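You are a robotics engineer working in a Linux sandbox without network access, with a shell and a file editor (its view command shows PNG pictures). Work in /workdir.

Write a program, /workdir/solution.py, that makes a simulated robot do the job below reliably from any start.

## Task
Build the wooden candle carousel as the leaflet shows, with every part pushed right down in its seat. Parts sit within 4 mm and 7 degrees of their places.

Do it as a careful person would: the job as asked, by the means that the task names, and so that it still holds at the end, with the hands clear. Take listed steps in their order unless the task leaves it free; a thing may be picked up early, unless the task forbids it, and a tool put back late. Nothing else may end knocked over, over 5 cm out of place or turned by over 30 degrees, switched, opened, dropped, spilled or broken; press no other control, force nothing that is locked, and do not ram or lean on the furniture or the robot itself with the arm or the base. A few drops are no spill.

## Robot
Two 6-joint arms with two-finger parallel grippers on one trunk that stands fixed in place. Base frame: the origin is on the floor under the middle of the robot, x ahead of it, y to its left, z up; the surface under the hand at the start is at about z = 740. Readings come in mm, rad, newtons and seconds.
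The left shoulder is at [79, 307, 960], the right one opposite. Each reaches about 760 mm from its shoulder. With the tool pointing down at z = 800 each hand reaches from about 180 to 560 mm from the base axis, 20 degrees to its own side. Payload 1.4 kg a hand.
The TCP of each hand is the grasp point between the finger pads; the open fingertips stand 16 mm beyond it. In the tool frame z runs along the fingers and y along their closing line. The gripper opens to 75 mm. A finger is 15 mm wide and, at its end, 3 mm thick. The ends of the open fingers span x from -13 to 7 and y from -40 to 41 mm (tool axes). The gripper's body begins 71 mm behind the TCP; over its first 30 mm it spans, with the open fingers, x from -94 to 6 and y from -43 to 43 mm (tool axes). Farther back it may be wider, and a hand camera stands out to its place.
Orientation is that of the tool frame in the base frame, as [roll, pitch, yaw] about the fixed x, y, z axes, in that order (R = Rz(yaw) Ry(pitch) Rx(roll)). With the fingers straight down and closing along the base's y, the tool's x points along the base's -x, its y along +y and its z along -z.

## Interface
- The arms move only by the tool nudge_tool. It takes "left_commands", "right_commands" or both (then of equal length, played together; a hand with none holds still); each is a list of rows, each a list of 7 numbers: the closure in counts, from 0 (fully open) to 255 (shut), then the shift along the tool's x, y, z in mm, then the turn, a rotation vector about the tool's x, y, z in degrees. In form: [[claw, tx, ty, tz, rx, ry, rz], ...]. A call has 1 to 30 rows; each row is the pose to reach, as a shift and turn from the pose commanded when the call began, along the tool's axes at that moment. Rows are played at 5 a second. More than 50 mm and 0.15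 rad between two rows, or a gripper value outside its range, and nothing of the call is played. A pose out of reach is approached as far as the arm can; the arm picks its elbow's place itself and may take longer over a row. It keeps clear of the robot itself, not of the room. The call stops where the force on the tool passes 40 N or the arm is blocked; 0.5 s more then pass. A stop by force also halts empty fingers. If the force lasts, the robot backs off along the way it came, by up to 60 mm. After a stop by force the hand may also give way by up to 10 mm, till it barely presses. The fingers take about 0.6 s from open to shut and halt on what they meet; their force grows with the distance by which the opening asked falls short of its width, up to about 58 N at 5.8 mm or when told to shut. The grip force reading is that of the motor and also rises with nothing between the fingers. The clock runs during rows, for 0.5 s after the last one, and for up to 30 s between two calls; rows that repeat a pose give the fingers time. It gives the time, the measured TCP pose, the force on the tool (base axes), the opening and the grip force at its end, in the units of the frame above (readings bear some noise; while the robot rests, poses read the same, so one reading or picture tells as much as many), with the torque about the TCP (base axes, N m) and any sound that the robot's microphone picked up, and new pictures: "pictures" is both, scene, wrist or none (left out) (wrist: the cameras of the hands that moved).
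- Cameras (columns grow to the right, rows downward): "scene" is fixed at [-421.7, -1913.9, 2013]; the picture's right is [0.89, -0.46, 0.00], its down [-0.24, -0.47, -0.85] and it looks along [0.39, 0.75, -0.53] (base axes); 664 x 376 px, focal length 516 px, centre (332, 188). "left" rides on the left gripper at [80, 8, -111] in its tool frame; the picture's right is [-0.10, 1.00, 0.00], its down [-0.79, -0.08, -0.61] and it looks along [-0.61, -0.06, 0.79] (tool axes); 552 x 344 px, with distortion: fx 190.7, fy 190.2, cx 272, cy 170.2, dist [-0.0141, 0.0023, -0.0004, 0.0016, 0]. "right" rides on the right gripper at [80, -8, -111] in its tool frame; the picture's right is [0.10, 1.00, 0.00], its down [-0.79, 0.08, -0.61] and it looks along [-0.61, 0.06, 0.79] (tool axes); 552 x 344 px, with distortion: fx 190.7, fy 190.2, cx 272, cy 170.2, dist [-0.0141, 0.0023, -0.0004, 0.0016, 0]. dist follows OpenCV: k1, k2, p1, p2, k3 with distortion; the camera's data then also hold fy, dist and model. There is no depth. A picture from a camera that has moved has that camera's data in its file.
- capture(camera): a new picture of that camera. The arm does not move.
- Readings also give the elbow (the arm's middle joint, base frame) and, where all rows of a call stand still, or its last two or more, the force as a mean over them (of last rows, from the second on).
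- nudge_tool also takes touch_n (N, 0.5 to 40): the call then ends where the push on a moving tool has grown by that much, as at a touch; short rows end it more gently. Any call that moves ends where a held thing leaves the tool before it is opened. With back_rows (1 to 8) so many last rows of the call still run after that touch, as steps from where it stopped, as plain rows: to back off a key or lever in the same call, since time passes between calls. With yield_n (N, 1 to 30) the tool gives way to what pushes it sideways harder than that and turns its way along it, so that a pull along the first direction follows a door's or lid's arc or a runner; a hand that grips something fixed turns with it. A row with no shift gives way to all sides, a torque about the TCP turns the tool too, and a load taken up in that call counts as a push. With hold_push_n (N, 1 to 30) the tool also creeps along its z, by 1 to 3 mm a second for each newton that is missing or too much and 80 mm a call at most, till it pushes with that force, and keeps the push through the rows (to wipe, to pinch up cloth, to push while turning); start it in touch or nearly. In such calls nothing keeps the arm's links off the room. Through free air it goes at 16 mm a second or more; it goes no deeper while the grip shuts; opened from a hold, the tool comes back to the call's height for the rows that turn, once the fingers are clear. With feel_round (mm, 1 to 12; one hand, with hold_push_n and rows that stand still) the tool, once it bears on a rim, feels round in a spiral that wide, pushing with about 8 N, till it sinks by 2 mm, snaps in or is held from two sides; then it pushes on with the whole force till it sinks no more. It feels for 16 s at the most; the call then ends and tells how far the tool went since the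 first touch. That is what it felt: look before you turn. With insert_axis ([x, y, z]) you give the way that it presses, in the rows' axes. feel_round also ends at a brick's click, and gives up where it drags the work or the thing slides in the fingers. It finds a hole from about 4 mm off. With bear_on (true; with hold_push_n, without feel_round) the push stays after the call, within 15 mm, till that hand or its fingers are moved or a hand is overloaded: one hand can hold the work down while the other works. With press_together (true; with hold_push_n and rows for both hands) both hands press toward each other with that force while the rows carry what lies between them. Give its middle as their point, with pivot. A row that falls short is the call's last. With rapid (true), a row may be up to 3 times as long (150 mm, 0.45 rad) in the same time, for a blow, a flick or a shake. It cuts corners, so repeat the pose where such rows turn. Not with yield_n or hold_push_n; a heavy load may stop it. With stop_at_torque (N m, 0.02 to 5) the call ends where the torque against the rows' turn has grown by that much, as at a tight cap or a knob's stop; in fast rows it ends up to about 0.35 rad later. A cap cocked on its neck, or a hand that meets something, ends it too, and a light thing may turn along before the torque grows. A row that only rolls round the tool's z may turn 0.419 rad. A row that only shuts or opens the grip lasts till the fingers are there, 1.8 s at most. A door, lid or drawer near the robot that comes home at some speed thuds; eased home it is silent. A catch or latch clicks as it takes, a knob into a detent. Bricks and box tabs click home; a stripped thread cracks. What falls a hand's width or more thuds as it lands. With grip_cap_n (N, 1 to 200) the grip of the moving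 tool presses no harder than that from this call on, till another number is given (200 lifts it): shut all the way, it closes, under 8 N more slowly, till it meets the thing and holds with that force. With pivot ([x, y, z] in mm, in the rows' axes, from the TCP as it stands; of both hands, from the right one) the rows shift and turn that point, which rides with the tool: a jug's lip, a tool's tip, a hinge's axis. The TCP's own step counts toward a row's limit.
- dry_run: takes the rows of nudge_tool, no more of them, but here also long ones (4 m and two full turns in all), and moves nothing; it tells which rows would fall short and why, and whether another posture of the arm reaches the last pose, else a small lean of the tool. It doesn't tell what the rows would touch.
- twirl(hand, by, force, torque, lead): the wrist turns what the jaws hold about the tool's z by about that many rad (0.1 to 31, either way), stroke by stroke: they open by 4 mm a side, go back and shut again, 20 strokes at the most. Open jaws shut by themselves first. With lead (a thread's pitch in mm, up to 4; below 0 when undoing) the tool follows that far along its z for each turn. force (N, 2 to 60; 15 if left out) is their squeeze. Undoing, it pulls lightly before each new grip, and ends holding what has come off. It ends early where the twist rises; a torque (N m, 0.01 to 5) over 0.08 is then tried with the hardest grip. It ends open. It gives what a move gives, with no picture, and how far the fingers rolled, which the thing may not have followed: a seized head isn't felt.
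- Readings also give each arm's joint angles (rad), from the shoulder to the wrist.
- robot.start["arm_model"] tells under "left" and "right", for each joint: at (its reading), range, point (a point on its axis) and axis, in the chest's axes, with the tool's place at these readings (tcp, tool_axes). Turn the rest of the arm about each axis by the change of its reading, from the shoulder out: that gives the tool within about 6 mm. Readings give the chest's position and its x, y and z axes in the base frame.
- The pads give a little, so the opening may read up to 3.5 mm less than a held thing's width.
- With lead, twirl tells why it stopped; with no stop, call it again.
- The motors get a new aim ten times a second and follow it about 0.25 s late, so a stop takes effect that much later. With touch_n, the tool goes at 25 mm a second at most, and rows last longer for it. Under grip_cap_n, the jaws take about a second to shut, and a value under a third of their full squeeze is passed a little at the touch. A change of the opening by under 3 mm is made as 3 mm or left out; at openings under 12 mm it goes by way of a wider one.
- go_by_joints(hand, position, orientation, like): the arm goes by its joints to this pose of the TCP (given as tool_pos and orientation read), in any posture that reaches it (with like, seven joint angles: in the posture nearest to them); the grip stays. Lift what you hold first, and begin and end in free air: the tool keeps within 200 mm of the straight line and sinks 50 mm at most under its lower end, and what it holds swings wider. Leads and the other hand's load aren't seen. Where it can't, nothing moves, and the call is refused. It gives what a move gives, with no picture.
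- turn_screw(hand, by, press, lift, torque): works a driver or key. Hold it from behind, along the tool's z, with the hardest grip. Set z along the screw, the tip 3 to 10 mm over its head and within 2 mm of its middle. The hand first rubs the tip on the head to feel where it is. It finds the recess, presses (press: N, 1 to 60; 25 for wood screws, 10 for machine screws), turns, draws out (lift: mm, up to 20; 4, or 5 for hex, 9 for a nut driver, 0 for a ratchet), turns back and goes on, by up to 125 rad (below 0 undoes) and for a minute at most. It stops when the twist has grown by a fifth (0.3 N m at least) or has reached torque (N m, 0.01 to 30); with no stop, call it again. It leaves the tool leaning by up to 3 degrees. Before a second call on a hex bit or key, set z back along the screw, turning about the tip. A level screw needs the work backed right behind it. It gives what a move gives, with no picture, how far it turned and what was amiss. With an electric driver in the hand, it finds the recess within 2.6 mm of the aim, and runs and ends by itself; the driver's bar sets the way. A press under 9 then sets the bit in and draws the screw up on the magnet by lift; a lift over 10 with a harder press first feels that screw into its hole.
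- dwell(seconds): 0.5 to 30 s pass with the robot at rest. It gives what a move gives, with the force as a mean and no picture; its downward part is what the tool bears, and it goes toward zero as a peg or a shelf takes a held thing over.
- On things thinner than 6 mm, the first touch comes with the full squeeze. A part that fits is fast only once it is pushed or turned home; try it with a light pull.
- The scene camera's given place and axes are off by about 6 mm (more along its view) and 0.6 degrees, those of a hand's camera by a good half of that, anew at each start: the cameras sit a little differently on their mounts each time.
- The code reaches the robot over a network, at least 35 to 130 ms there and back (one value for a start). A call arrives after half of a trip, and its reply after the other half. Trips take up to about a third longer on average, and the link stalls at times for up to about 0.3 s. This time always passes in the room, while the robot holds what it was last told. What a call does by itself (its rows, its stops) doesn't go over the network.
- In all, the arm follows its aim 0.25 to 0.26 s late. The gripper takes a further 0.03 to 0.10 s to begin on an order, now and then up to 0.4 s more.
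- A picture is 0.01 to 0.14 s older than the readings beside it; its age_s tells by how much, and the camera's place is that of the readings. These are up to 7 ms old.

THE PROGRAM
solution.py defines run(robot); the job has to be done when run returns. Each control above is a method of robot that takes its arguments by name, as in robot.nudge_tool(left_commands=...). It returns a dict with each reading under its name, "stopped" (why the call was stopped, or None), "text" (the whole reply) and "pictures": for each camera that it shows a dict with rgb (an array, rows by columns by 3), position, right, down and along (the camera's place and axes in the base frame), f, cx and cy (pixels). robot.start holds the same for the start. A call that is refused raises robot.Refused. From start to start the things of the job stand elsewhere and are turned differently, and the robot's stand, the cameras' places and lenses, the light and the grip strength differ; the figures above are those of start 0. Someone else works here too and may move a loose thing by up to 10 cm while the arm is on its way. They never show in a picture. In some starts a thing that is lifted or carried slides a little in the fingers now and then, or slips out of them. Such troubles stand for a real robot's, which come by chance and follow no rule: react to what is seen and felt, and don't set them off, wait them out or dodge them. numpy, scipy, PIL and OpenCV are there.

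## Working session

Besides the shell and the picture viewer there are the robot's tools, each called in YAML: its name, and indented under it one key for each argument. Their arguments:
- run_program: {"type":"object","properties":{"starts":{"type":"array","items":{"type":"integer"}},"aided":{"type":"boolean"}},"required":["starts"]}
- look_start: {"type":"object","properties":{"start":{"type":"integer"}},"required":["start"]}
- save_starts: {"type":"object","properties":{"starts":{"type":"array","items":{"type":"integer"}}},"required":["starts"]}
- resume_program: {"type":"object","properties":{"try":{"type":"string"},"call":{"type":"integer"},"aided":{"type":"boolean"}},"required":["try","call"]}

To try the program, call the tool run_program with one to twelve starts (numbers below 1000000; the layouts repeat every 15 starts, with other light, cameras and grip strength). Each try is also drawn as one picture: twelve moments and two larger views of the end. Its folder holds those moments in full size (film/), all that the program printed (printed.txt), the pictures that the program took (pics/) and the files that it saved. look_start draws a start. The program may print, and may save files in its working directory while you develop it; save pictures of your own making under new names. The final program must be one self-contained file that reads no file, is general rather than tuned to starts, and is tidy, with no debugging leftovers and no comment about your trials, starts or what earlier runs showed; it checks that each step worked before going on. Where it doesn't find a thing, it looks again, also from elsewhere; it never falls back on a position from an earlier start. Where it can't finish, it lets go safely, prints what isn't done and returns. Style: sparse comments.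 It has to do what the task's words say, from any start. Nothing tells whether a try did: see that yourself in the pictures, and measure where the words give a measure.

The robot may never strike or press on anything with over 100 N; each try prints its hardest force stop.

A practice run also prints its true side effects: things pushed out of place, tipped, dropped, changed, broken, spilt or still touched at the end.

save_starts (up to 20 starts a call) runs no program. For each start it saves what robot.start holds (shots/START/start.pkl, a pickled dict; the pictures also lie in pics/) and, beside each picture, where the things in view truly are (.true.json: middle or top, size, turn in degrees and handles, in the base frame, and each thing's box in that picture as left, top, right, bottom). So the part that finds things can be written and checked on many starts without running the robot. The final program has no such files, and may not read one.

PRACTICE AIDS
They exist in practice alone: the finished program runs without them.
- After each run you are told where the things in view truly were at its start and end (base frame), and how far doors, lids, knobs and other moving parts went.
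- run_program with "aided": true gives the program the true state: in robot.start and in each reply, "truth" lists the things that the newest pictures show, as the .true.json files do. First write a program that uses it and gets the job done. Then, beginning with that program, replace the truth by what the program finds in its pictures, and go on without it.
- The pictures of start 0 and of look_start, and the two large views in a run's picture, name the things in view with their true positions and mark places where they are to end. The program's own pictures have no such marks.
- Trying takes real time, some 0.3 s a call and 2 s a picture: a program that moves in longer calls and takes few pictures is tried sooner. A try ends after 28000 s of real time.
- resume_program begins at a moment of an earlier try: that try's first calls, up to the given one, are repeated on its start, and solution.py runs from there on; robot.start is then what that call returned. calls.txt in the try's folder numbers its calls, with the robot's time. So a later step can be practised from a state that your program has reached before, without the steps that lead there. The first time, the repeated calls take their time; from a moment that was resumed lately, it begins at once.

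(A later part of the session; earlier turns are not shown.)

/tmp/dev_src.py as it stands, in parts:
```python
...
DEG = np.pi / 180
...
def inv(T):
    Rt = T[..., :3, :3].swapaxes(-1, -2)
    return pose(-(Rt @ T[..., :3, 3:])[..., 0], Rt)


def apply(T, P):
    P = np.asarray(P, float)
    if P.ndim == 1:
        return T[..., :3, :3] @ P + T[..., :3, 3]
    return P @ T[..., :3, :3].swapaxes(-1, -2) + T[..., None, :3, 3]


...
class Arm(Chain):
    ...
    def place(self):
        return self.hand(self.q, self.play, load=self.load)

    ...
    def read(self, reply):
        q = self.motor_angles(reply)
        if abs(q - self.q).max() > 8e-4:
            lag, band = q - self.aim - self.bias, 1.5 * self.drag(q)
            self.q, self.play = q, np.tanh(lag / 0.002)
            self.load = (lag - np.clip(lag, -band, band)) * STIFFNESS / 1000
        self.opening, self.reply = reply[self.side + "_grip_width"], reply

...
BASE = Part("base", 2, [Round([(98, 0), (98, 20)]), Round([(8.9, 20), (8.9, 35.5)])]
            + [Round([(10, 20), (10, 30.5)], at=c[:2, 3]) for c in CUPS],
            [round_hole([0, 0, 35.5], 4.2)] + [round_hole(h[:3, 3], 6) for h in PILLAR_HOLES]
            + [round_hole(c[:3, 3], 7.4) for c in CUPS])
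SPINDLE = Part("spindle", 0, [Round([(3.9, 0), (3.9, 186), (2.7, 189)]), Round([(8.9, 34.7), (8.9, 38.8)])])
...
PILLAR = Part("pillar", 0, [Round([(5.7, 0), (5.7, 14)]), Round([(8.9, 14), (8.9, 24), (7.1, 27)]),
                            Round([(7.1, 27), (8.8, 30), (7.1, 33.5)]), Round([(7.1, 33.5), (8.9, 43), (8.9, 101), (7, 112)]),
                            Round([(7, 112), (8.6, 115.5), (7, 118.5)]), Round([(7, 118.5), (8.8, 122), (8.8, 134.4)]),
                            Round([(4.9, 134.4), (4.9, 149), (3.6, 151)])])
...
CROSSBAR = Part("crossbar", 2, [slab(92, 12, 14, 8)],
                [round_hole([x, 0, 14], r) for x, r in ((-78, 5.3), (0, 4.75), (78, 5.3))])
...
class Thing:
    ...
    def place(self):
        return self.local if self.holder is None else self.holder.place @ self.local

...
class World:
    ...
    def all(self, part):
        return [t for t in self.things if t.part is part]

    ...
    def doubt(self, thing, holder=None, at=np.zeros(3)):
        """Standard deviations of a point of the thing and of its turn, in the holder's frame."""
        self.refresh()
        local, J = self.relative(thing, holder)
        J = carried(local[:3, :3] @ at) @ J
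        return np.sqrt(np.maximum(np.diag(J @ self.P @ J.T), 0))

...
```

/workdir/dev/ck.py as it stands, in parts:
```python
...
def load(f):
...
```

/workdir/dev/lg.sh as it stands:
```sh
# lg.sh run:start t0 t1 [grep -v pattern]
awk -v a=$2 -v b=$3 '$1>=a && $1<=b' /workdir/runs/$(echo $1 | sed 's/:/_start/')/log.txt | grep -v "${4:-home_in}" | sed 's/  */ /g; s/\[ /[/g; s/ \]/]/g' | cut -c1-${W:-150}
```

```bash
cd /workdir; W=150 sh dev/lg.sh 036:3 1281 1470 'home_in\|see#' | head -70; cat dev/ck.py; cat dev/mm.py | head -40; ls dev
```

```text
1281.5 homed [-0.7 -6.9 2.7] [0.4 -2.2 -0.2] Fz -0.7 w 22.9
1282.8 sunk [-1.2 -9.5 0.5] [0.3 -2.4 -0.4] Fz 3.2 w 22.9
1284.2 sunk [-0.6 -10.8 0.] [0.2 -2.6 -0.2] Fz 4.4 w 22.9
1285.2 entered? [-0.6 -9.2 0.9] [-0.1 -2.5 -0.9] Fz 0.4 w 22.9
1288.2 resync right [-0.1 -0.1 0.2 -1.5 0.6 0.1] [16.8 33.6 73.5 60.3 61.3 -72.8]
1298.8 homed [0.4 -5.9 2.4] [-0.1 -1.9 -0.1] Fz -0.0 w 22.9
1298.8 seen [-0.1 -7.9 2.7] [-0.1 -2. 0.6] Fz -0.0 w 22.9
1300.4 resync right [0. 0.3 0. -1.5 0.6 -0.1] [17.1 33.6 74. 59.7 61.3 -72.2]
1311.2 homed [0.1 -7. 5.8] [1.1 -2.1 0.3] Fz -0.8 w 22.9
1312.6 sunk [-1.1 -9.3 0.6] [1. -2. 0.2] Fz 3.1 w 22.9
1314.0 sunk [-1.5 -10.6 -0.2] [0.8 -2.1 0.2] Fz 4.3 w 22.9
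1314.9 entered? [-0.5 -8.7 0.8] [0.2 -2.1 -0.6] Fz 0.2 w 22.9
1326.7 homed [-1.7 -6.2 4.7] [1.3 -2.2 -0.4] Fz -0.6 w 22.9
1326.7 seen [-0.9 -7.5 4.9] [1.3 -2.2 0.2] Fz -0.6 w 22.9
1337.4 homed [-0.7 -6.8 2.9] [1. -1.9 -0.2] Fz -0.7 w 22.9
1338.8 sunk [1.1 -8.5 0.4] [1. -2. -0.2] Fz 3.1 w 22.9
1340.1 sunk [0.4 -9.5 -0.9] [1. -1.9 -0.3] Fz 4.3 w 23.1
1341.1 entered? [-0.2 -8.8 1.] [-0.2 -1.8 -0.3] Fz 0.5 w 23.1
1353.0 homed [-0.5 -6.9 4.4] [-0.3 -1.1 -0.2] Fz -0.6 w 23.1
1353.0 seen [-2.1 -8.3 4.9] [-0.4 -1.2 -0.1] Fz -0.6 w 23.1
1363.8 homed [-2.3 -7.8 5.] [-0.1 -1.5 0.1] Fz -0.8 w 23.1
1365.2 sunk [-1.6 -8.2 0.2] [-0.1 -1.5 0.1] Fz 2.9 w 23.1
1366.5 sunk [-2.4 -10.2 0.] [-0.1 -1.7 -0.] Fz 4.4 w 23.1
1367.5 entered? [-2.2 -8.4 0.8] [-0.3 -1.7 -0.5] Fz 0.3 w 23.1
1379.3 homed [-0.7 -4.7 4.5] [-0.2 -1. -0.4] Fz -0.5 w 23.1
1379.3 seen [-1.6 -6.2 4.8] [-0.2 -1. 0.1] Fz -0.5 w 23.1
1388.8 homed [-1.7 -5.8 4.6] [0. -0.9 -0.] Fz -0.6 w 23.1
1390.2 sunk [-1. -8.8 -0.2] [-0. -0.8 0.] Fz 2.9 w 23.1
1391.6 sunk [-1.5 -9.5 -0.2] [-0.1 -0.9 -0.] Fz 4.4 w 23.1
1392.5 entered? [-0.9 -8.8 0.5] [-0.5 -1. -0.3] Fz 0.3 w 23.1
1404.4 homed [-1.9 -6.7 5.5] [-0.1 -1.4 -0.1] Fz -0.7 w 23.1
1404.4 seen [-1.4 -7.3 5.5] [-0.1 -1.4 0.3] Fz -0.7 w 23.1
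1413.9 homed [-1.1 -6.9 5.1] [-0.1 -1.3 0.3] Fz -0.7 w 23.1
1415.3 sunk [-4.4 -9.2 -0.7] [-0.2 -1.1 0.2] Fz 2.8 w 23.1
1416.6 sunk [-4.1 -9.8 -0.9] [-0.2 -1. 0.1] Fz 4.3 w 23.1
1417.6 entered? [-3.8 -9. 0.4] [-0.9 -1.1 -0.] Fz 0.2 w 23.1
1420.7 resync right [-0.2 -0.3 0.5 -1.5 0.9 -0.1] [16. 32.4 76.2 58.1 58.5 -72.9]
1431.3 homed [-2.5 -6.3 5.1] [-0.1 -1.3 -0.4] Fz -0.6 w 23.1
1431.3 seen [-2.7 -7.1 5.1] [-0.1 -1.2 -0.1] Fz -0.6 w 23.1
1440.8 homed [-2.7 -7.5 5.2] [0.3 -1.1 -0.1] Fz -0.8 w 23.1
1442.1 sunk [-0.9 -9.7 0.1] [0.3 -1.1 -0.] Fz 3.0 w 23.1
1443.5 sunk [-0.8 -10.5 -0.5] [0.3 -1.1 -0.1] Fz 4.2 w 23.1
1444.4 entered? [-0.3 -9.2 0.6] [-0.2 -1.1 -0.5] Fz 0.3 w 23.1
1446.5 TROUBLE Trouble("the hole wasn't found")
1446.5 ## ck 16 cpu 189 real 3080 rss 237 357
1451.7 seat crossbar [464.7 -96.5 879.3] 0.4
1458.2 turned turntable -8.02 0.44
1460.0 lookout 4279 50 c3.9 hid 0.0 d225 el34 az-96
# load(ckfile) -> Job with restored state and no robot
import sys,os,pickle; sys.path.insert(0,'/workdir/dev'); from build import source
open('/tmp/dev_src.py','w').write(source(True)); exec(compile(source(True),'/tmp/dev_src.py','exec')); RESUME=None; LOGNAME='/dev/stdout'
exec(compile(open('/workdir/dev/trace.py').read(),'/workdir/dev/trace.py','exec'))
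class Fake:
    class Refused(Exception): pass
def load(f):
    global JOB
    Fake.start=pickle.load(open(os.path.dirname(f)+'/start.pkl','rb')); JOB=Job(Fake()); D=pickle.load(open(f,'rb')); v=None
    if isinstance(D,tuple):
        D,side,pic=D[:3]
        if D['clutter'] is None: D['clutter']=pickle.load(open(os.path.dirname(f)+'/ck001.pkl','rb'))['clutter']; D['P']=D['P'].astype(float)
    restore(JOB,D)
    if os.path.basename(f)[0]=='v':
        a=JOB.arms[SIDES.index(side)]; pic['rgb']=cv2.imdecode(pic['rgb'],1); JOB.v=View(pic,a,a.q,a.play,a.opening); JOB.a=a
    return JOB
def topmap(job,s=1.0):
    w=job.world; im=np.zeros((int(620*s),int(1400*s),3),np.uint8)+40; px=lambda P:(np.c_[700-P[:,1],800-P[:,0]]*s).round().astype(np.int32)
    for P in w.clutter[np.argsort(w.clutter[:,2])]: cv2.circle(im,tuple(px(P[None])[0]),1,tuple(map(int,cv2.applyColorMap(np.uint8([[min(P[2]-740,255)]]),cv2.COLORMAP_JET)[0,0])),-1)
    for t in w.things:
        for h in t.part.hulls: cv2.polylines(im,[cv2.convexHull(px(apply(t.place,h)))],True,(255,255,255) if t.seat is None else (0,255,0),1)
    return im
if __name__=='__main__' and len(sys.argv)>1 and sys.argv[0].endswith('ck.py'):
    ims=[topmap(load(f),.6) for f in sys.argv[1:]]; ims+=[ims[0]*0]*(len(ims)%2)
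    cv2.imwrite('/workdir/v/a.png',np.vstack([np.hstack(ims[i:i+2]) for i in range(0,len(ims),2)]))
import sys,cv2,numpy as np,glob
# m.py run:n:x:y:half ... (tag h for lookout)
ims=[]
for a in sys.argv[2:]:
    r,s,n,*b=a.split(':'); t='h' if n[0]=='h' else 's'; n=int(n.strip('h'))
    im=cv2.imread(f'/workdir/runs/{r}_start{s}/{t}{n:04d}.jpg')
    if b: x,y,h=map(int,b); im=im[max(y-h,0):y+h,max(x-h,0):x+h]
    else: im=im[:,208:896]
    im=cv2.resize(im,(450,450),interpolation=cv2.INTER_AREA if im.shape[0]>450 else cv2.INTER_CUBIC); cv2.putText(im,a,(3,16),0,.5,(0,255,255),1); ims.append(im)
c=int(sys.argv[1]); ims+=[ims[0]*0]*(-len(ims)%c)
cv2.imwrite('/workdir/v/a.png',np.vstack([np.hstack(ims[i:i+c]) for i in range(0,len(ims),c)]))
__pycache__
allk.sh
an1.py
an2.py
an3.py
an4.py
an5.py
an6.py
an7.py
an8.py
build.py
cam.py
ck.py
cl.py
closeups.py
dims.py
ed.py
fake.py
fake2.py
hand1.py
kin.py
kinsim.py
ks.sh
ld.py
lg.sh
lib0.py
lib1.py
lib2.py
limits
lock0
lock1
maps.py
mk7.py
mm.py
mont.py
plot.py
r0.py
r1.py
rect.py
sfm.py
sh.py
sn.py
ss.py
sum.sh
sv.py
t_board.py
t_cal.py
t_find.py
t_holds.py
t_plan.py
t_plan2.py
t_turn.py
t_turn2.py
top.py
topv.py
trace.py
truths.py
vis.py
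x_post.py
x_trees.py
zz.py
```

```bash
cd /workdir; cat src/40_world.py src/35_fit.py
```

```text
# ---------------------------------------------------------------- what is where

ON_TABLE = np.array([4, 4, 0.3, 0.002, 0.002, 0.08])
LEAST_SEEN = 0.22
PICTURE_AGE = np.array([0.05] * 3 + [3e-4] * 3 + [1e-4, 0.03, 0.03])


def carried(by):
    """The twist of a point that lies at this offset from the origin of a twisted body."""
    return np.block([[np.eye(3), -skew(by)], [np.zeros((3, 3)), np.eye(3)]])


class Thing:
    """A part and its place in its holder: the table (None), a hand or another thing."""

    def __init__(self, part, local, holder, first):
        self.part, self.local, self.holder, self.columns = part, local, holder, slice(first, first + 6)
        self.seat, self.width, self.least, self.studied = None, None, LEAST_SEEN, False
        self.failures = self.retries = self.releases = 0

    @property
    def place(self):
        return self.local if self.holder is None else self.holder.place @ self.local

    @property
    def body(self):
        return self.part, self.place

    @property
    def middle(self):
        return apply(self.place, self.part.middle)

    @property
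    def lies(self):
        return abs(self.place[2, 2]) < 0.9

    @property
    def holders(self):
        return self.holder.holders + [self.holder] if isinstance(self.holder, Thing) else []

    def rides_on(self, other):
        return self is other or other in self.holders


class World:
    """A Kalman filter over both arms' errors and the places of all things."""

    def __init__(self, arms, covariance):
        self.arms, self.P, self.things = arms, covariance, []
        self.postures = [arm.q for arm in arms]
        self.clutter, self.span = np.zeros((0, 3)), (-300, 300)

    def add(self, part, place):
        self.things.append(Thing(part, place, None, len(self.P)))
        self.P = np.pad(self.P, (0, 6))
        return self.things[-1]

    def all(self, part):
        return [t for t in self.things if t.part is part]

    def bodies(self, but=()):
        return [t.body for t in self.things if t not in but]

    def loosen(self, thing, spread, about=None):
        """Lets the thing have shifted and turned by so much, along its holder's axes."""
        A = carried(np.zeros(3) if about is None else -thing.local[:3, :3] @ about) * spread
        self.P[thing.columns, thing.columns] += A @ A.T

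    def put(self, thing, local, spread, holder=None):
        thing.local, thing.holder = local, holder
        self.P[thing.columns], self.P[:, thing.columns] = 0, 0
        self.loosen(thing, spread)

    def refresh(self):
        """What was left over of an arm's errors fades as its posture changes."""
        for k, arm in enumerate(self.arms):
            change = norm(arm.q - self.postures[k])
            if change > 0.002:
                kept, rows = 0.92 * np.exp(-(change / 0.4) ** 2), np.arange(REST.start, REST.stop) + k * ERRORS
                arm.error[REST] *= kept
                self.P[rows] *= kept
                self.P[:, rows] *= kept
                self.P[rows, rows] += (1 - kept ** 2) * ERROR_SPREAD[REST] ** 2
                self.postures[k] = arm.q

    def jacobian(self, node):
        J = np.zeros((6, len(self.P)))
        if isinstance(node, Thing):
            outer = np.eye(4) if node.holder is None else node.holder.place
            J = carried(outer[:3, :3] @ node.local[:3, 3]) @ self.jacobian(node.holder)
            J[:, node.columns] += np.kron(np.eye(2), outer[:3, :3])
        elif node is not None:
            J[:, self.arms.index(node) * ERRORS + np.arange(ERRORS)] = node.error_jacobian(node.q, node.play, False)
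        return J

    def relative(self, thing, holder):
        """The thing's place in the holder's frame, and its Jacobian."""
        outer = np.eye(4) if holder is None else holder.place
        J = self.jacobian(thing) - carried(thing.place[:3, 3] - outer[:3, 3]) @ self.jacobian(holder)
        return inv(outer) @ thing.place, np.kron(np.eye(2), outer[:3, :3].T) @ J

    def doubt(self, thing, holder=None, at=np.zeros(3)):
        """Standard deviations of a point of the thing and of its turn, in the holder's frame."""
        self.refresh()
        local, J = self.relative(thing, holder)
        J = carried(local[:3, :3] @ at) @ J
        return np.sqrt(np.maximum(np.diag(J @ self.P @ J.T), 0))

    def hand_over(self, thing, holder):
        self.refresh()
        thing.local, J = self.relative(thing, holder)
        thing.holder = holder
        self.P[thing.columns] = J @ self.P
        self.P[:, thing.columns] = self.P @ J.T

    def update(self, M, H, g, noise=0):
        """Takes in normal equations about M times the state."""
        PM = self.P @ M.T
        gain = np.linalg.solve((np.eye(len(M)) + H @ (M @ PM + noise)).T, PM.T).T
        step = gain @ g
        self.P -= gain @ H @ PM.T
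        self.P = (self.P + self.P.T) / 2
        for k, arm in enumerate(self.arms):
            arm.error += step[k * ERRORS:(k + 1) * ERRORS]
        for thing in self.things:
            thing.local = moved(thing.local, step[thing.columns])

    def pin(self, thing, holder, local, spread):
        """Takes in that the thing lies at this place in the holder's frame."""
        self.refresh()
        now, J = self.relative(thing, holder)
        weights = np.asarray(spread, float) ** -2
        self.update(J, np.diag(weights), weights * offset(local, now))

    def ground(self, thing):
        """Takes in that a loose thing lies neither in the table nor in the air."""
        for _ in range(3):
            P = apply(thing.place, thing.part.corners)
            foot = P[P[:, 2].argmin()]
            if foot[2] > TABLE - 2 and is_supported(*thing.body, self.bodies([thing])):
                return
            self.update(carried(foot - thing.place[:3, 3])[2:3] @ self.jacobian(thing), np.eye(1), TABLE - foot[2:])

    def fit(self, things, views, guesses=None):
        """Fits things to views without taking the result in."""
        self.refresh()
        rows, noise = [self.jacobian(t) for t in things], np.zeros((6 * len(things) + 9 * len(views),) * 2)
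        for j, view in enumerate(views):
            current = norm(view.q - view.chain.q) < 0.002
            if current:
                view.rest = view.chain.error[REST].copy()
            view.update()
            J, k = view.jacobian(), slice(6 * len(things) + 9 * j, 6 * len(things) + 9 * j + 9)
            noise[k, k] = np.diag(PICTURE_AGE ** 2)
            if not current:
                noise[k, k] += (J[:, REST] * ERROR_SPREAD[REST] ** 2) @ J[:, REST].T
                J[:, REST] = 0
            first = self.arms.index(view.chain) * ERRORS
            rows.append(np.pad(J, ((0, 0), (first, len(self.P) - first - ERRORS))))
        M, expected = np.concatenate(rows), [t.place for t in things]
        places, H, g, seen = align([t.part for t in things], expected, guesses or expected, views,
                                   self.bodies(things), M @ self.P @ M.T + noise)
        return places, seen, (M, H, g, noise)


# ---------------------------------------------------------------- fitting shapes to pictures

PROBES = np.arange(-5, 5.1, 0.5)
PICTURE_SPREAD = np.array([0.15, 0.15, 0.3])  # px: shift and swelling of one thing in one picture


class Outline:
    """The edges of a placed shape that a view shows, with the picture's edges near them."""

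    def __init__(self, view, shape, T, others, spacing=2.5, only_holes=False):
        eye = apply(inv(T), view.eye)
        rows = shape.outline(eye)
        rows = rows[rows[:, 10] == 1] if only_holes else rows
        P = apply(T, rows[:, :3])
        uv = view.project(P)
        along, out = (view.project(P + 0.1 * rows[:, k:k + 3] @ T[:3, :3].T) - uv for k in (3, 6))
        normal = unit(along[:, ::-1] * [1, -1])
        normal *= np.where((normal * out).sum(1) < 0, -1, 1)[:, None]
        k = np.nonzero(view.inside(uv, 5))[0]
        k = k[~shape.hides(eye, rows[k, :3])]
        k = k[np.unique(np.floor(np.c_[uv[k] / spacing, normal[k] * 1.4 + 0.5]) @ [1, 1e3, 1e6, 1e7], return_index=True)[1]]
        k = k[~hides(others, view.eye, P[k], 0.7) & ~hides(view.hand_bodies(), view.eye, P[k], 1.2)]
        self.view, self.P, self.uv, self.normal = view, P[k], uv[k], normal[k]
        self.colour, self.kind = rows[k, 9].astype(int), rows[k, 10].astype(int)

    def measure(self):
        """Finds, along each normal, where the picture's edges lie and how well they suit."""
        grid = self.uv[:, None] + PROBES[:, None] * self.normal[:, None]
        along = 0.7 * self.normal[:, None, ::-1] * [1, -1]
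        image = self.view.rgb.astype(np.float32)
        profile = sum(sample(image, grid + s * along, cv2.INTER_CUBIC) for s in (-1, 0, 1)) / 3
        change = profile[:, 2:] - profile[:, :-2]
        steep = norm(change)
        before, here, after = steep[:, :-2], steep[:, 1:-1], steep[:, 2:]
        self.places = PROBES[2:-2] + 0.25 * (after - before) / np.maximum(2 * here - before - after, 1e-6)
        self.merit = ((here > before) & (here >= after)) * here ** 2 / (here ** 2 + (0.08 * profile[:, 2:-2].mean(2) + 5) ** 2)
        inner = sample(self.view.colours, grid[:, 2:-2] - 1.5 * self.normal[:, None]) / 255
        own = np.take_along_axis(inner, self.colour[:, None, None], 2)[..., 0]
        light = np.pad(profile.mean(2) + 10, ((0, 0), (1, 1)), "edge")
        pale = ramp(light[:, :-6] / light[:, 6:], 1.15, 1.4) * (1 - inner[..., RED]) * (1 - inner[..., GREEN])
        own = np.maximum(own, 0.75 * pale * np.isin(self.colour, (WOOD, WHITE))[:, None])
        darker = change[:, 1:-1].sum(2) < 0
        kind = self.kind[:, None]
        self.merit *= (0.25 + 0.75 * own) * np.where(kind == 1, darker, np.where(kind == 2, 0.5, 1))

    def nearest(self, shift, scale):
        weight = self.merit * (1 + ((self.places - shift[:, None]) / scale) ** 2) ** -2
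        best, each = weight.argmax(1), np.arange(len(weight))
        return self.places[each, best], weight[each, best]


def align(shapes, expected, guesses, views, others, spread, rounds=2):
    """Fits the shapes' places and the cameras to the edges, from the guesses on.

    spread is the covariance of the shapes' twists (6 each) and the cameras' (9 each). Gives the
    places, the normal equations of these unknowns and, for each shape and view, how many edge
    points were looked for and how many found.
    """
    n, places = len(spread), list(guesses)
    change = np.zeros(n)
    for turn_ in range(rounds):
        terms = []
        for (i, shape), (j, view) in itertools.product(enumerate(shapes), enumerate(views)):
            around = others + [body for k, body in enumerate(zip(shapes, places)) if k != i]
            o = Outline(view, shape, places[i], around)
            if len(o.P) < 6:
                continue
            o.measure()
            g, by_camera = view.slopes(o.P, o.normal)
            J = np.c_[g, np.cross(o.P - places[i][:3, 3], g), by_camera, o.normal, o.kind != 2]
            change[6 * i:6 * i + 6] = offset(places[i], expected[i])
            columns = np.r_[6 * i + np.arange(6), 6 * len(shapes) + 9 * j + np.arange(9)]
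            terms.append((i, j, o, J, columns, J[:, :6] @ change[6 * i:6 * i + 6], np.zeros(3)))
        for scale in (3, 2.2, 1.6, 1.2, 1, 0.9)[3 * bool(turn_):]:
            H, g, seen = np.zeros((n, n)), np.zeros(n), np.zeros((len(shapes), len(views), 2))
            for i, j, o, J, columns, made, blur in terms:
                place, weight = o.nearest(J @ np.r_[change[columns], blur] - made, scale)
                seen[i, j] = (o.kind < 2).sum(), weight[o.kind < 2].sum()
                weight = weight / 0.5 ** 2
                Hk, gk = J.T @ (J * weight[:, None]), J.T @ (weight * (place + made))
                loose = np.linalg.inv(Hk[15:, 15:] + np.diag(PICTURE_SPREAD ** -2))
                blur[:] = loose @ (gk[15:] - Hk[15:, :15] @ change[columns])
                H[np.ix_(columns, columns)] += Hk[:15, :15] - Hk[:15, 15:] @ loose @ Hk[15:, :15]
                g[columns] += gk[:15] - Hk[:15, 15:] @ loose @ gk[15:]
            change = spread @ np.linalg.solve(np.eye(n) + H @ spread, g)
        places = [moved(T, change[6 * i:6 * i + 6]) for i, T in enumerate(expected)]
    return places, H, g, seen


def likeness(outlines, T, trials, blur):
    """How well the pictures suit each of the trial places, for outlines that were drawn at T."""
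    total, count = np.zeros(len(trials)), 1e-3
    for o in outlines:
        uv = o.view.project(apply(trials @ inv(T), o.P))
        nx, ny = o.normal.T
        edge = sample(o.view.edge_map(blur), uv)
        edge = np.maximum(edge[..., 0] * (nx * nx - ny * ny) + edge[..., 1] * 2 * nx * ny, 0)
        inner = sample(o.view.colours, uv - 1.3 * o.normal) / 255
        own = np.take_along_axis(inner, o.colour[None, :, None], 2)[..., 0]
        total += ((edge * (0.4 + 0.6 * own) + 0.25 * (own - inner[..., BARE])) * (o.kind < 2)).sum(1)
        count += (o.kind < 2).sum()
    return total / count


def intrusion(part, places, solids):
    """How deep the part would lie in the table or in one of the solids."""
    P = apply(places, coarse(part, 6)).astype(np.float32)
    depths = [-shape.gap(apply(inv(T), P)).min(-1) for shape, T in solids
              if norm(apply(T, shape.middle) - P.mean((0, 1))) < shape.radius + part.radius]
    return np.max(depths + [TABLE - apply(places, part.corners)[..., 2].min(-1)], 0)


def search(bodies, views, others, spread, blurs=(4, 2.5, 2.5, 1.5, 1.5, 0.8), solids=None):
    """Moves the bodies as one to where they suit the pictures best. spread is the covariance of the first one's twist."""
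    origin = T = bodies[0][1]
    for blur in blurs:
        placed = [(shape, T @ inv(origin) @ at) for shape, at in bodies]
        outlines = [Outline(view, *body, others + placed[:k] + placed[k + 1:], 3 + 1.5 * np.sqrt(blur * body[0].radius / 30))
                    for view in views for k, body in enumerate(placed)]
        twists = RANDOM.multivariate_normal(np.zeros(6), spread, 300, check_valid="ignore")
        merit = likeness([o for o in outlines if len(o.P)], T, moved(T, twists), blur)
        if solids is not None:
            merit -= 0.02 * np.maximum(intrusion(bodies[0][0], moved(T, twists), solids) - 1.5, 0)
        best = twists[np.argsort(-merit)[:20]]
        T, spread = moved(T, best[:6].mean(0)), 0.9 * np.cov(best.T) + 0.1 * spread
    return T


def agreement(seen):
    """The share of the edges that were found, for each shape."""
    return seen[..., 1].sum(-1) / (seen[..., 0].sum(-1) + 5)
```

```bash
cd /workdir; export OMP_NUM_THREADS=1 OPENBLAS_NUM_THREADS=1; cat dev/trace.py | head -80; python3 dev/mm.py 3 036:3:118 036:3:h118 036:3:h119 036:3:140 036:3:h140 036:3:h141
```

```text
import sys,os,pickle,time,traceback,resource
np.set_printoptions(suppress=True,linewidth=200,precision=1)
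JOB=None; LAST=[None]; T0=time.time(); LOG=open(globals().get('LOGNAME','log.txt'),'a',buffering=1); COUNT=collections.Counter()
def now(): return max(a.reply['time'] for a in JOB.arms) if JOB else 0
def note(*a): COUNT['trouble']+=a[0]=='TROUBLE'; print('%6.1f'%now(),*[round(x,2) if isinstance(x,(float,np.floating)) else x for x in a],file=LOG)
def show(p,t):
    if not p.arm: return 'none'
    ti=lambda T:f'{np.arccos(min(-T[2,2],1))/DEG:.0f}'
    return f'{p.arm.side} c{p.cost:.1f} w{p.width:.0f} at {p.grasp[:3,3].round()} tilt {ti(t.place@p.grasp)}->{ti(p.goal@p.grasp)} from {t.place[:3,3].round()} to {p.goal[:3,3].round()}'
def overlay(v,things,bodies,s=2):
    im=cv2.resize(v.rgb[...,::-1],None,fx=s,fy=s,interpolation=cv2.INTER_CUBIC)
    for t in things:
        o=Outline(v,*t.body,[b for b in bodies if not (b[0] is t.part and np.allclose(b[1],t.place))],2)
        for p,k in zip((o.uv+.5)*s-.5,o.kind): im[int(round(p[1])),int(round(p[0]))]=[(255,0,0),(0,255,0),(255,0,255)][k]
    return im[::-1,::-1].copy()
def state(job):
    w=job.world; ix=lambda h:None if h is None else h.side if isinstance(h,Arm) else w.things.index(h)
    return dict(span=w.span,P=w.P.copy(),clutter=w.clutter,postures=w.postures,time=now(),job={k:v for k,v in job.__dict__.items() if k not in('arms','world')},
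        arms=[{k:copy.copy(getattr(a,k)) for k in('error','cast','q','aim','play','bias','load','claw','opening')} for a in w.arms],
        things=[(t.part.name,ix(t.holder),{k:v for k,v in t.__dict__.items() if k not in('part','holder')}) for t in w.things])
def restore(job,D):
    job.world=w=World(job.arms,D['P']); w.clutter=D['clutter']; w.span=D['span']; w.postures=D['postures']; parts={p.name:p for p in KIT}; job.__dict__.update(D['job'])
    for a,d in zip(job.arms,D['arms']): a.__dict__.update(d)
    for n,h,d in D['things']: w.things.append(Thing(parts[n],None,None,0)); w.things[-1].__dict__.update(d)
    for t,(n,h,d) in zip(w.things,D['things']): t.holder=None if h is None else job.arms[SIDES.index(h)] if isinstance(h,str) else w.things[h]
def seen(self,views,scores):
    COUNT['seen']+=1; n=COUNT['seen']
    note('    see#%d'%n,'v'+','.join(str(getattr(v,'number','')) for v in views),' '.join(f'{t.part.name[:4]}{"*" if isinstance(t.holder,Arm) else ""} {s:.2f}' for t,s in scores.items()))
    for v,tag in zip(views[::-1],'sh'):
        v.update(); cv2.imwrite(tag+'%04d.jpg'%n,overlay(v,list(scores),self.world.bodies()),[1,88])
def where(self,tag,T,point=ORIGIN):
    thing,a=self.thing,self.arm; d=apply(thing.place,point)-apply(T,point)
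    side=unit(a.place[:3,1]*[1,1,0]); d=np.array([np.cross(side,UP),side,UP])@d
    x=['Fz',round(np.linalg.lstsq(a.jacobian(a.q)[:3].T/(STIFFNESS*DRAG)[:,None],(a.q-a.aim-a.bias)/DRAG,rcond=None)[0][2],1),'w',a.opening]
    note(tag,d,offset(thing.place,T)[3:]/DEG,*x)
def checkpoint(self):
    L=eval(open('/workdir/dev/limits').read()) if hasattr(self.arms[0].robot,'capture') else dict(trouble=40)
    COUNT.setdefault('t0',now()); step=self.next_step()
    if COUNT['trouble']>L['trouble'] or now()-COUNT['t0']>L.get('sim',1e9) or time.time()-T0>L.get('real',1e9) or (step and step.part.name==L.get('until')):
        self.finish=lambda:None; raise SystemExit
Watcher.seen=seen; Fitting.where=where; Job.checkpoint=checkpoint
_view=Arm.view
def view_(self):
    v=_view(self); COUNT['view']+=1; v.number=COUNT['view']
    if JOB.world is not None:
        D=state(JOB); D['P']=D['P'].astype(np.float32); D['clutter']=None
        pickle.dump((D,self.side,dict(rgb=cv2.imencode('.png',v.rgb)[1],f=v.lens[0],fy=v.lens[1],cx=v.lens[2],cy=v.lens[3],dist=v.dist),LAST[0]),open('v%04d.pkl'%v.number,'wb'))
    return v
Arm.view=view_
_read=Arm.read
def read_(self,reply):
    _read(self,reply); odd=[l for l in reply.get('text','').split('\n') if not l.startswith(('left','right','time','chest','truth','stops so far')) and l.strip()]
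    if odd and self.side=='right' and self.other: note('REPLY',str(odd)[:300])
Arm.read=read_
SENDS=open('sends.txt' if 'LOGNAME' not in globals() else '/dev/null','w',buffering=1)
_send=Arm.send
def send_(self,aims,claws=None,**o):
    q0,a0=self.q,self.aim
    try: _send(self,aims,claws,**o)
    finally: print(self.sign,round(now(),1),len(aims),sys._getframe(1).f_code.co_name,*np.r_[q0,a0,aims[-1],self.q,self.bias].round(5),*self.reply.get(self.side+'_force',[0]*3),file=SENDS)
Arm.send=send_
_way=Room.way
def way_(self,start,goal,opening,held,m):
    t=time.process_time(); r=_way(self,start,goal,opening,held,m)
    if r is None:
        Q=np.array([start,goal]); T=self.arm.hand(Q); note("NOWAY",m,self.arm.side,T[:,:3,3].ravel().round(),'f',self.fingers(T,opening),'b',self.body(T),'l',self.links(Q),'h',held and self.load(held.part,T@held.local),'slack',100*self.arm.ik(self.arm.fk(Q))[1])
        COUNT['noway']+=1; pickle.dump((state(JOB),self.arm.side,start,goal,opening),open('noway%d.pkl'%COUNT['noway'],'wb'))
    return r
Room.way=way_
def trim(): import ctypes,gc; View.edge_map.cache_clear(); gc.collect(); ctypes.CDLL('libc.so.6').malloc_trim(0)
def locked(f):
    def g(*a,**k):
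        import fcntl
        trim()
        while True:
            for n in range(2):
                h=open('/workdir/dev/lock%d'%n)
                try: fcntl.flock(h,fcntl.LOCK_EX|fcntl.LOCK_NB)
                except OSError: h.close(); continue
```

View /workdir/v/a.png

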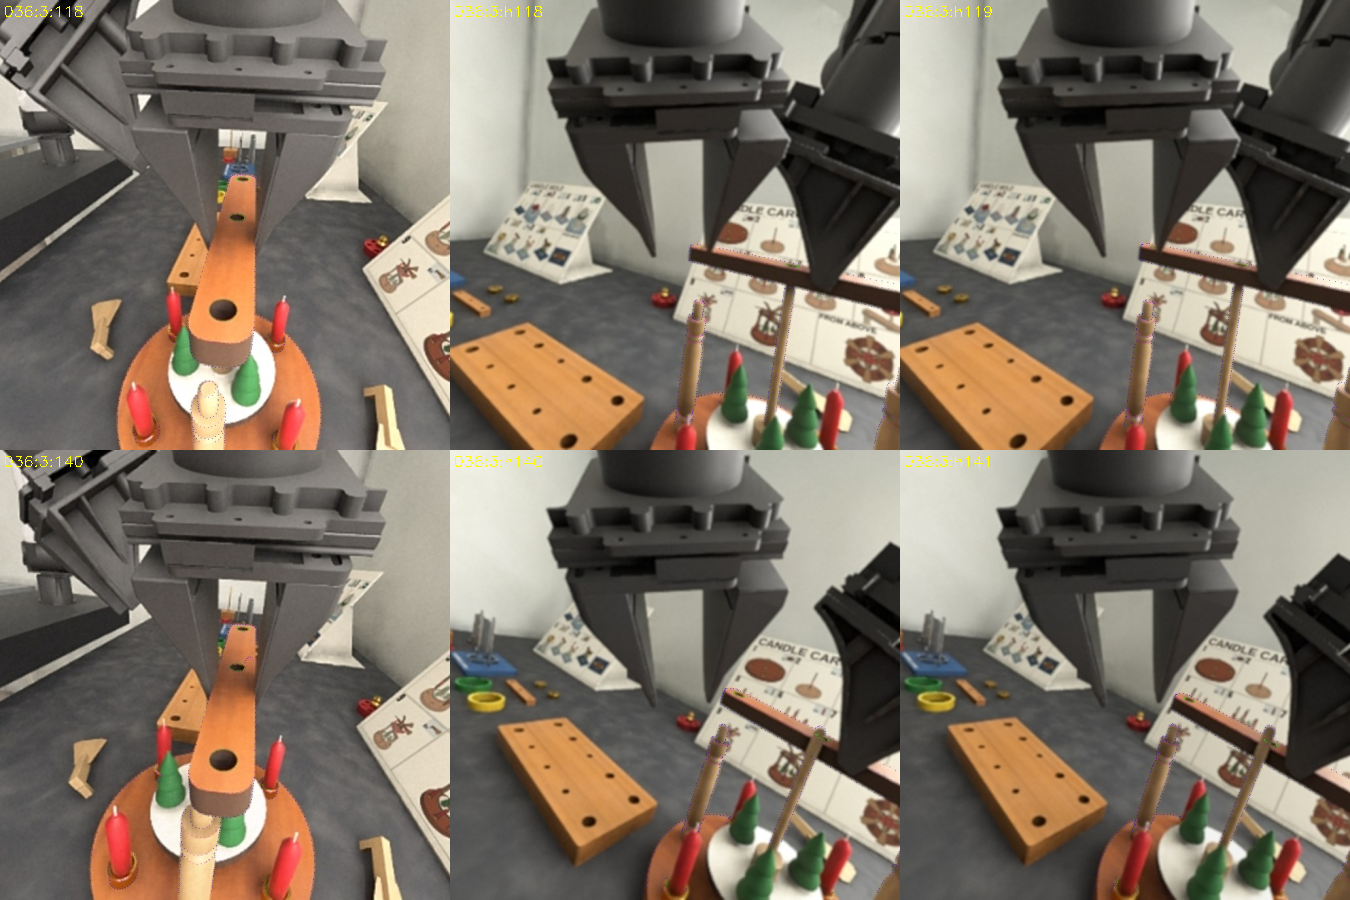

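```bash
cd /workdir; export OMP_NUM_THREADS=1 OPENBLAS_NUM_THREADS=1; cat > /tmp/a.py <<'E'
exec(open('/workdir/dev/ck.py').read())
for n in list(range(200,226,2))+[236,238,240,246,248,250,252]:
    f='/workdir/runs/036_start3/v%04d.pkl'%n; j=load(f); tr=pickle.load(open(f,'rb'))[3]
    s,=j.world.all(SPINDLE); b,=j.world.all(BASE); c,=j.world.all(CROSSBAR); P=j.world.all(PILLAR)
    tip=lambda t,z:apply(inv(b.place)@t.place,[0,0,z])
    if n==200: print([ (x.get('name'),x.get('middle')) for x in tr if any(k in x.get('name','') for k in ('spindle','cross','pillar','base'))], [x for x in tr if 'spindle' in x.get('name','')])
    d={x['name']:np.array(x.get('middle',x.get('top'))) for x in tr}
    ts=[v for k,v in d.items() if 'spindle' in k]; tb=[v for k,v in d.items() if 'base' in k];tc=[v for k,v in d.items() if 'cross' in k]
    print(n,j.a.side,'sp foot',tip(s,0),'tip',tip(s,189),'sd',j.world.doubt(s,b,np.array([0,0,189.]))[:3],'bar',tip(c,0),[tip(p,151) for p in P],'| true sp',ts and tb and b.place[:3,:3].T@(ts[0]-tb[0]),'bar',tc and tb and b.place[:3,:3].T@(tc[0]-tb[0]), 'base tilt',b.place[2,:2]/DEG)
E
python3 /tmp/a.py | cat
```

```text
[('carousel base', None), ('spindle', None), ('turned pillar', None), ('turned pillar', None), ('crossbar', None)] [{'name': 'spindle', 'centre': [475.0, -99.0, 839.0], 'size': [18.0, 18.0, 189.0], 'yaw': -50.0, 'tilt': 0, 'foot_top_z': [745.0, 934.0]}]Traceback (most recent call last):
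  File "/tmp/a.py", line 9, in <module>
    print(n,j.a.side,'sp foot',tip(s,0),'tip',tip(s,189),'sd',j.world.doubt(s,b,np.array([0,0,189.]))[:3],'bar',tip(c,0),[tip(p,151) for p in P],'| true sp',ts and tb and b.place[:3,:3].T@(ts[0]-tb[0]),'bar',tc and tb and b.place[:3,:3].T@(tc[0]-tb[0]), 'base tilt',b.place[2,:2]/DEG)
                                                                                                                                                                                             ~~~~~^~~~~~
TypeError: unsupported operand type(s) for -: 'NoneType' and 'NoneType'
```

```bash
cd /workdir; export OMP_NUM_THREADS=1 OPENBLAS_NUM_THREADS=1; sed -i "s/x.get('middle',x.get('top'))/x['centre']/; /if n==200/d" /tmp/a.py; python3 /tmp/a.py | sed 's/array//g; s/  */ /g' | cat
```

```text
200 right sp foot [-1.5 -1.9 2.2] tip [ 0.5 -2.3 191.1] sd [1.2 1.4 0.1] bar [ -6.9 1.1 235.8] [([-78.8, -1.9, 157.2]), ([ 77.9, -1.3, 157.6])] | true sp [ 0.1 -0.2 81. ] bar [ -6.7 2.5 225. ] base tilt [ 0.1 -0.1]
202 right sp foot [-1.5 -1.9 2.2] tip [ 0.5 -2.3 191.1] sd [1.3 1.6 0.1] bar [ -2. 0.5 206. ] [([-78.3, -1.4, 157.2]), ([ 77.8, -1.3, 157.6])] | true sp [ 0.1 -0.2 81. ] bar [ -1.8 1.6 195. ] base tilt [ 0.1 -0.1]
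204 right sp foot [-1.5 -1.9 2.2] tip [ 1. -4.4 191.1] sd [0.3 1.2 0.1] bar [ 0.9 -4.6 194.2] [([-78. , -1.1, 157.2]), ([ 77.5, -1. , 157.5])] | true sp [ 0.1 -0.1 81. ] bar [ 2.3 -3.3 183. ] base tilt [ 0.1 -0.1]
206 right sp foot [-1.5 -1.9 2.2] tip [ 1.3 -4.8 191.1] sd [0.3 1.4 0.1] bar [ 3.6 -12.1 195.2] [([-78. , -1.3, 157.2]), ([ 77.5, -0.8, 157.5])] | true sp [ 1.1 -1.1 81. ] bar [ 4.3 -11.2 184. ] base tilt [ 0.1 -0.1]
208 right sp foot [-1.5 -1.9 2.2] tip [ 3.3 -6.2 191.1] sd [0.3 1.2 0.1] bar [ 4. -7.1 194.6] [([-78.1, -1.3, 157.3]), ([ 77.3, -0.2, 157.5])] | true sp [ 0.1 -0.1 81. ] bar [ 3.2 -7.1 183. ] base tilt [ 0. -0.1]
210 right sp foot [-1.5 -1.9 2.2] tip [ 1.7 -6.8 191.1] sd [0.3 1.3 0.1] bar [ 2.6 -10.6 194.7] [([-78. , -1. , 157.3]), ([ 77. , -0.3, 157.5])] | true sp [ 1.1 -1.1 81. ] bar [ 4.3 -9.2 183. ] base tilt [ 0.1 -0.1]
212 right sp foot [-1.5 -1.9 2.2] tip [ 2.9 -7.6 191. ] sd [0.3 1.3 0.1] bar [ 2. -8. 193.7] [([-78.4, -1.2, 157.3]), ([ 77.2, 0.3, 157.5])] | true sp [ 0.1 -0.1 81. ] bar [ 2.2 -7.1 183. ] base tilt [ 0. -0.]
214 right sp foot [-1.5 -1.9 2.2] tip [ 2.1 -8. 191. ] sd [0.3 1.4 0.1] bar [ 2.1 -10.6 194.6] [([-78.4, -1.1, 157.4]), ([ 77.2, 0.3, 157.5])] | true sp [ 1.1 -1. 81. ] bar [ 3.3 -10.1 183. ] base tilt [ 0. -0.]
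216 right sp foot [-1.5 -1.9 2.2] tip [ 3. -8.6 191. ] sd [0.3 1.4 0.1] bar [ 3.6 -8.4 195.8] [([-78.4, -1. , 157.4]), ([ 77.2, 0.2, 157.5])] | true sp [ 0.1 -0. 81. ] bar [ 2.3 -9.1 184. ] base tilt [ 0. -0.]
218 right sp foot [-1.5 -1.9 2.2] tip [ 1.6 -9.2 191. ] sd [0.3 1.3 0.1] bar [ 2.7 -14. 194.8] [([-78.1, -0.9, 157.4]), ([ 77.1, -0.1, 157.5])] | true sp [ 1.1 -2. 81. ] bar [ 4.3 -13.1 183. ] base tilt [ 0.1 -0. ]
220 right sp foot [-1.5 -1.9 2.2] tip [ 3.3 -10.2 190.9] sd [0.3 1.2 0.1] bar [ 3.7 -9.3 197. ] [([-78.3, -1. , 157.4]), ([ 77.2, 0. , 157.5])] | true sp [ 0.1 -0. 81. ] bar [ 3.3 -9. 185. ] base tilt [ 0.1 -0. ]
222 right sp foot [-1.5 -1.9 2.2] tip [ 2. -11.1 190.9] sd [0.3 1.2 0.1] bar [ 4. -12.2 194.9] [([-78. , -0.9, 157.5]), ([ 77.3, -0.1, 157.5])] | true sp [ 1.1 -1. 81. ] bar [ 4.3 -12. 183. ] base tilt [ 0. -0.]
224 right sp foot [-1.5 -1.9 2.2] tip [ 3.4 -11.3 190.9] sd [0.3 1.3 0.1] bar [ 4.7 -12.2 194.6] [([-78.1, -0.6, 157.5]), ([ 77.2, -0.4, 157.5])] | true sp [ 1. 1. 81.] bar [ 5.2 -12. 183. ] base tilt [ 0. -0.]
236 right sp foot [-1.5 -1.9 2.2] tip [ 3.2 -13.9 190.7] sd [0.4 1.5 0.1] bar [ -6.6 -0.1 235.8] [([-78.3, -1.1, 157.6]), ([ 77.3, -0.6, 157.5])] | true sp [ 1.1 -1. 81. ] bar [ -5.8 0.9 224. ] base tilt [0. 0.]
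238 right sp foot [-1.5 -1.9 2.2] tip [ 3.2 -13.8 190.7] sd [0.8 1.6 0.1] bar [ -2.1 1.1 206.6] [([-78.3, -1. , 157.6]), ([ 77.3, -0.5, 157.5])] | true sp [ 1.1 -1. 81. ] bar [ -2.8 1. 195. ] base tilt [0.1 0. ]
240 right sp foot [-1.5 -1.9 2.2] tip [ 3.6 -13.9 190.7] sd [0.3 0.6 0.1] bar [ 3.4 -14.1 195.3] [([-78.2, -0.8, 157.6]), ([ 77.2, -0.4, 157.5])] | true sp [ 1.1 -1. 81. ] bar [ 3.3 -14. 184. ] base tilt [ 0.1 -0. ]
246 right sp foot [-1.5 -1.9 2.2] tip [ 4. -15.2 190.6] sd [0.3 1.2 0.1] bar [ 4.1 -15.9 195.8] [([-78.1, -1. , 157.6]), ([ 77.2, -0.5, 157.5])] | true sp [ 1.1 -1.1 81. ] bar [ 4.3 -15.1 184. ] base tilt [ 0. -0.1]
248 right sp foot [-1.5 -1.9 2.2] tip [ 3.8 -16.5 190.6] sd [0.3 1.2 0.1] bar [ 3. -14.9 180.5] [([-78.1, -1.1, 157.6]), ([ 77.1, -0.4, 157.5])] | true sp [ 0.1 0.9 81. ] bar [ 3.3 -14.2 169. ] base tilt [ 0.1 -0.1]
250 right sp foot [-1.5 -1.9 2.2] tip [ 2.8 -16.7 190.6] sd [0.3 1.4 0.1] bar [ -0.2 -7.7 170.8] [([-78.3, -1.1, 157.6]), ([ 77.1, -0.6, 157.5])] | true sp [-0. 4.9 81. ] bar [ -0.9 -7.2 159. ] base tilt [ 0. -0.1]
252 right sp foot [-1.5 -1.9 2.2] tip [ 1.7 -16. 190.7] sd [0.3 0.5 0.1] bar [ -1.7 -12.6 165. ] [([-78.3, -1.3, 157.6]), ([ 77.3, -1. , 157.5])] | true sp [ 0. 1.9 81. ] bar [ -0.8 -12.2 153. ] base tilt [ 0. -0.1]
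```

```bash
cd /workdir; export OMP_NUM_THREADS=1 OPENBLAS_NUM_THREADS=1; cat > /tmp/a.py <<'E'
import pickle,glob,numpy as np
np.set_printoptions(suppress=True,precision=1,linewidth=200)
for s in (2,3,4,5,6,8,9,10,11,12,13,14):
    last={}; out=[]
    for f in sorted(glob.glob('/workdir/runs/036_start%d/v*.pkl'%s)):
        D=pickle.load(open(f,'rb'))[0]
        for i,(n,h,d) in enumerate(D['things']):
            if n=='spindle' and d['seat'] is not None:
                L=d['local']; p=L[:3,3]-[0,0,4.3]
                if i not in last or np.abs(p-last[i]).max()>0.5: out.append('%s:%s'%(f[-7:-4],p)); last[i]=p
                m=max(last.get('m',0),np.hypot(*L[:2,2])); last['m']=m
    print(s,' '.join(out),'maxlean %.3f'%last.get('m',0))
E
python3 /tmp/a.py | sed 's/  */ /g' | cat
```

```text
2 044:[0.5 0. 0.4] 068:[ 0. -0.3 0.3] 070:[-1. -0.5 0.2] 089:[-0.5 -1.1 -0.4] 091:[ 0.1 -1.6 -1.8] 101:[ 0.4 -1. -1. ] 207:[-0.2 -2. 0.1] maxlean 0.045
3 041:[0. 0.3 1.1] 043:[ 0.3 0.1 -0.1] 057:[ 0.4 -1.2 -0.5] 083:[-0.7 -0.8 -1.6] 090:[-1. -1.3 -2.4] 100:[-1.5 -1.6 -2.7] 152:[-1.5 -1.9 -2.2] 285:[ 0.9 0.5 -2.8] 287:[-0.2 0. -2.5] 295:[-0.6 -1. -2.9] 303:[-0.5 -0.7 -2.1] maxlean 0.097
4 044:[-0.3 0.3 0.7] 058:[-0.3 0.1 -0. ] 070:[0.5 0.4 0.4] 084:[-0.4 0.2 -0.3] 088:[-0.4 -0.2 0.3] 272:[-1.4 -1.3 -0.2] 274:[-2.2 -1. 0.6] maxlean 0.059
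5 044:[-0.1 0.3 0.7] 066:[-0.2 -0.2 0.4] 070:[-0.4 -0.1 -0.5] 084:[-1. 0.4 -1.3] 089:[-1.4 1. -3.8] 101:[-0.5 1. -2.9] maxlean 0.049
6 044:[ 0.5 -0.1 0.6] 089:[-0.6 -0.9 -0.1] 097:[-0.7 -1.8 -1. ] 146:[-0.7 -1.3 -0.8] 179:[-1.9 -2.4 -0. ] 195:[-0.7 -2.7 0.5] 209:[-1.2 -0.9 0.4] 333:[1.2 3.7 0.1] 336:[ 0.8 0.2 -0.5] 337:[-0.2 -1.6 -2.3] 340:[ 0.7 1.3 -3.4] maxlean 0.098
8 046:[ 0.2 0.1 -0.3] 056:[0. 0.3 0.3] 060:[-1.5 -1.2 -1.1] 072:[-1.5 0.6 -1.2] 086:[-1.5 0.5 -0.1] 088:[-0.2 0.1 0.6] 090:[-0.3 -0.3 0.1] 100:[0.9 0.9 1.2] maxlean 0.044
9 044:[-0.2 -0.1 0.5] 058:[-0. -0.2 1.5] 064:[-0.3 -1. 0.7] 066:[-0.1 -1.2 0.2] 074:[ 0.4 -1.2 0.7] 084:[-0.2 -1.2 0.5] maxlean 0.068
10 041:[0.4 0.4 0.4] 043:[ 0.2 -0.3 0.1] 088:[-0.5 -1.3 -0.1] 102:[-1. -2. -0.8] 104:[-0.2 -0.5 -0.3] 221:[-1. -0.4 -0.9] 225:[-1.1 -0.1 -1.6] 234:[ 0.4 1.2 -1.4] maxlean 0.038
11 044:[-0.2 0.4 0.8] 058:[ 0.1 -1.1 0.8] 070:[-0.1 -0.5 0.4] 114:[-0.2 -1.8 0.3] 318:[-0.1 -1.1 0.2] maxlean 0.043
12 044:[-0.1 0.2 0.3] 072:[-0.9 0.1 -0.4] 074:[-0.8 0.6 -1. ] 099:[-0.2 -0.4 -0.9] 111:[-0.5 0.1 -0.7] maxlean 0.037
13 044:[0.6 0.2 0.4] 046:[-0.1 -0.1 0.4] 070:[-0.7 -0.9 -0.2] 084:[-1.3 -1.1 -0.4] 091:[-1.7 -1.5 -1.4] 105:[-0.9 -1.3 -2. ] 109:[-0.6 -0.6 -2.1] maxlean 0.047
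14 044:[ 0.1 -0.2 0.3] 089:[ 0. -1.4 -0.2] 103:[ 0.7 -1.2 -0.3] 127:[ 1.3 -0.1 0.4] 140:[ 1.7 2.2 -3. ] 223:[ 0.2 -1.1 -2.6] 227:[-1. -3.1 -2.9] 249:[-1.5 -1.3 -2.2] maxlean 0.048
```

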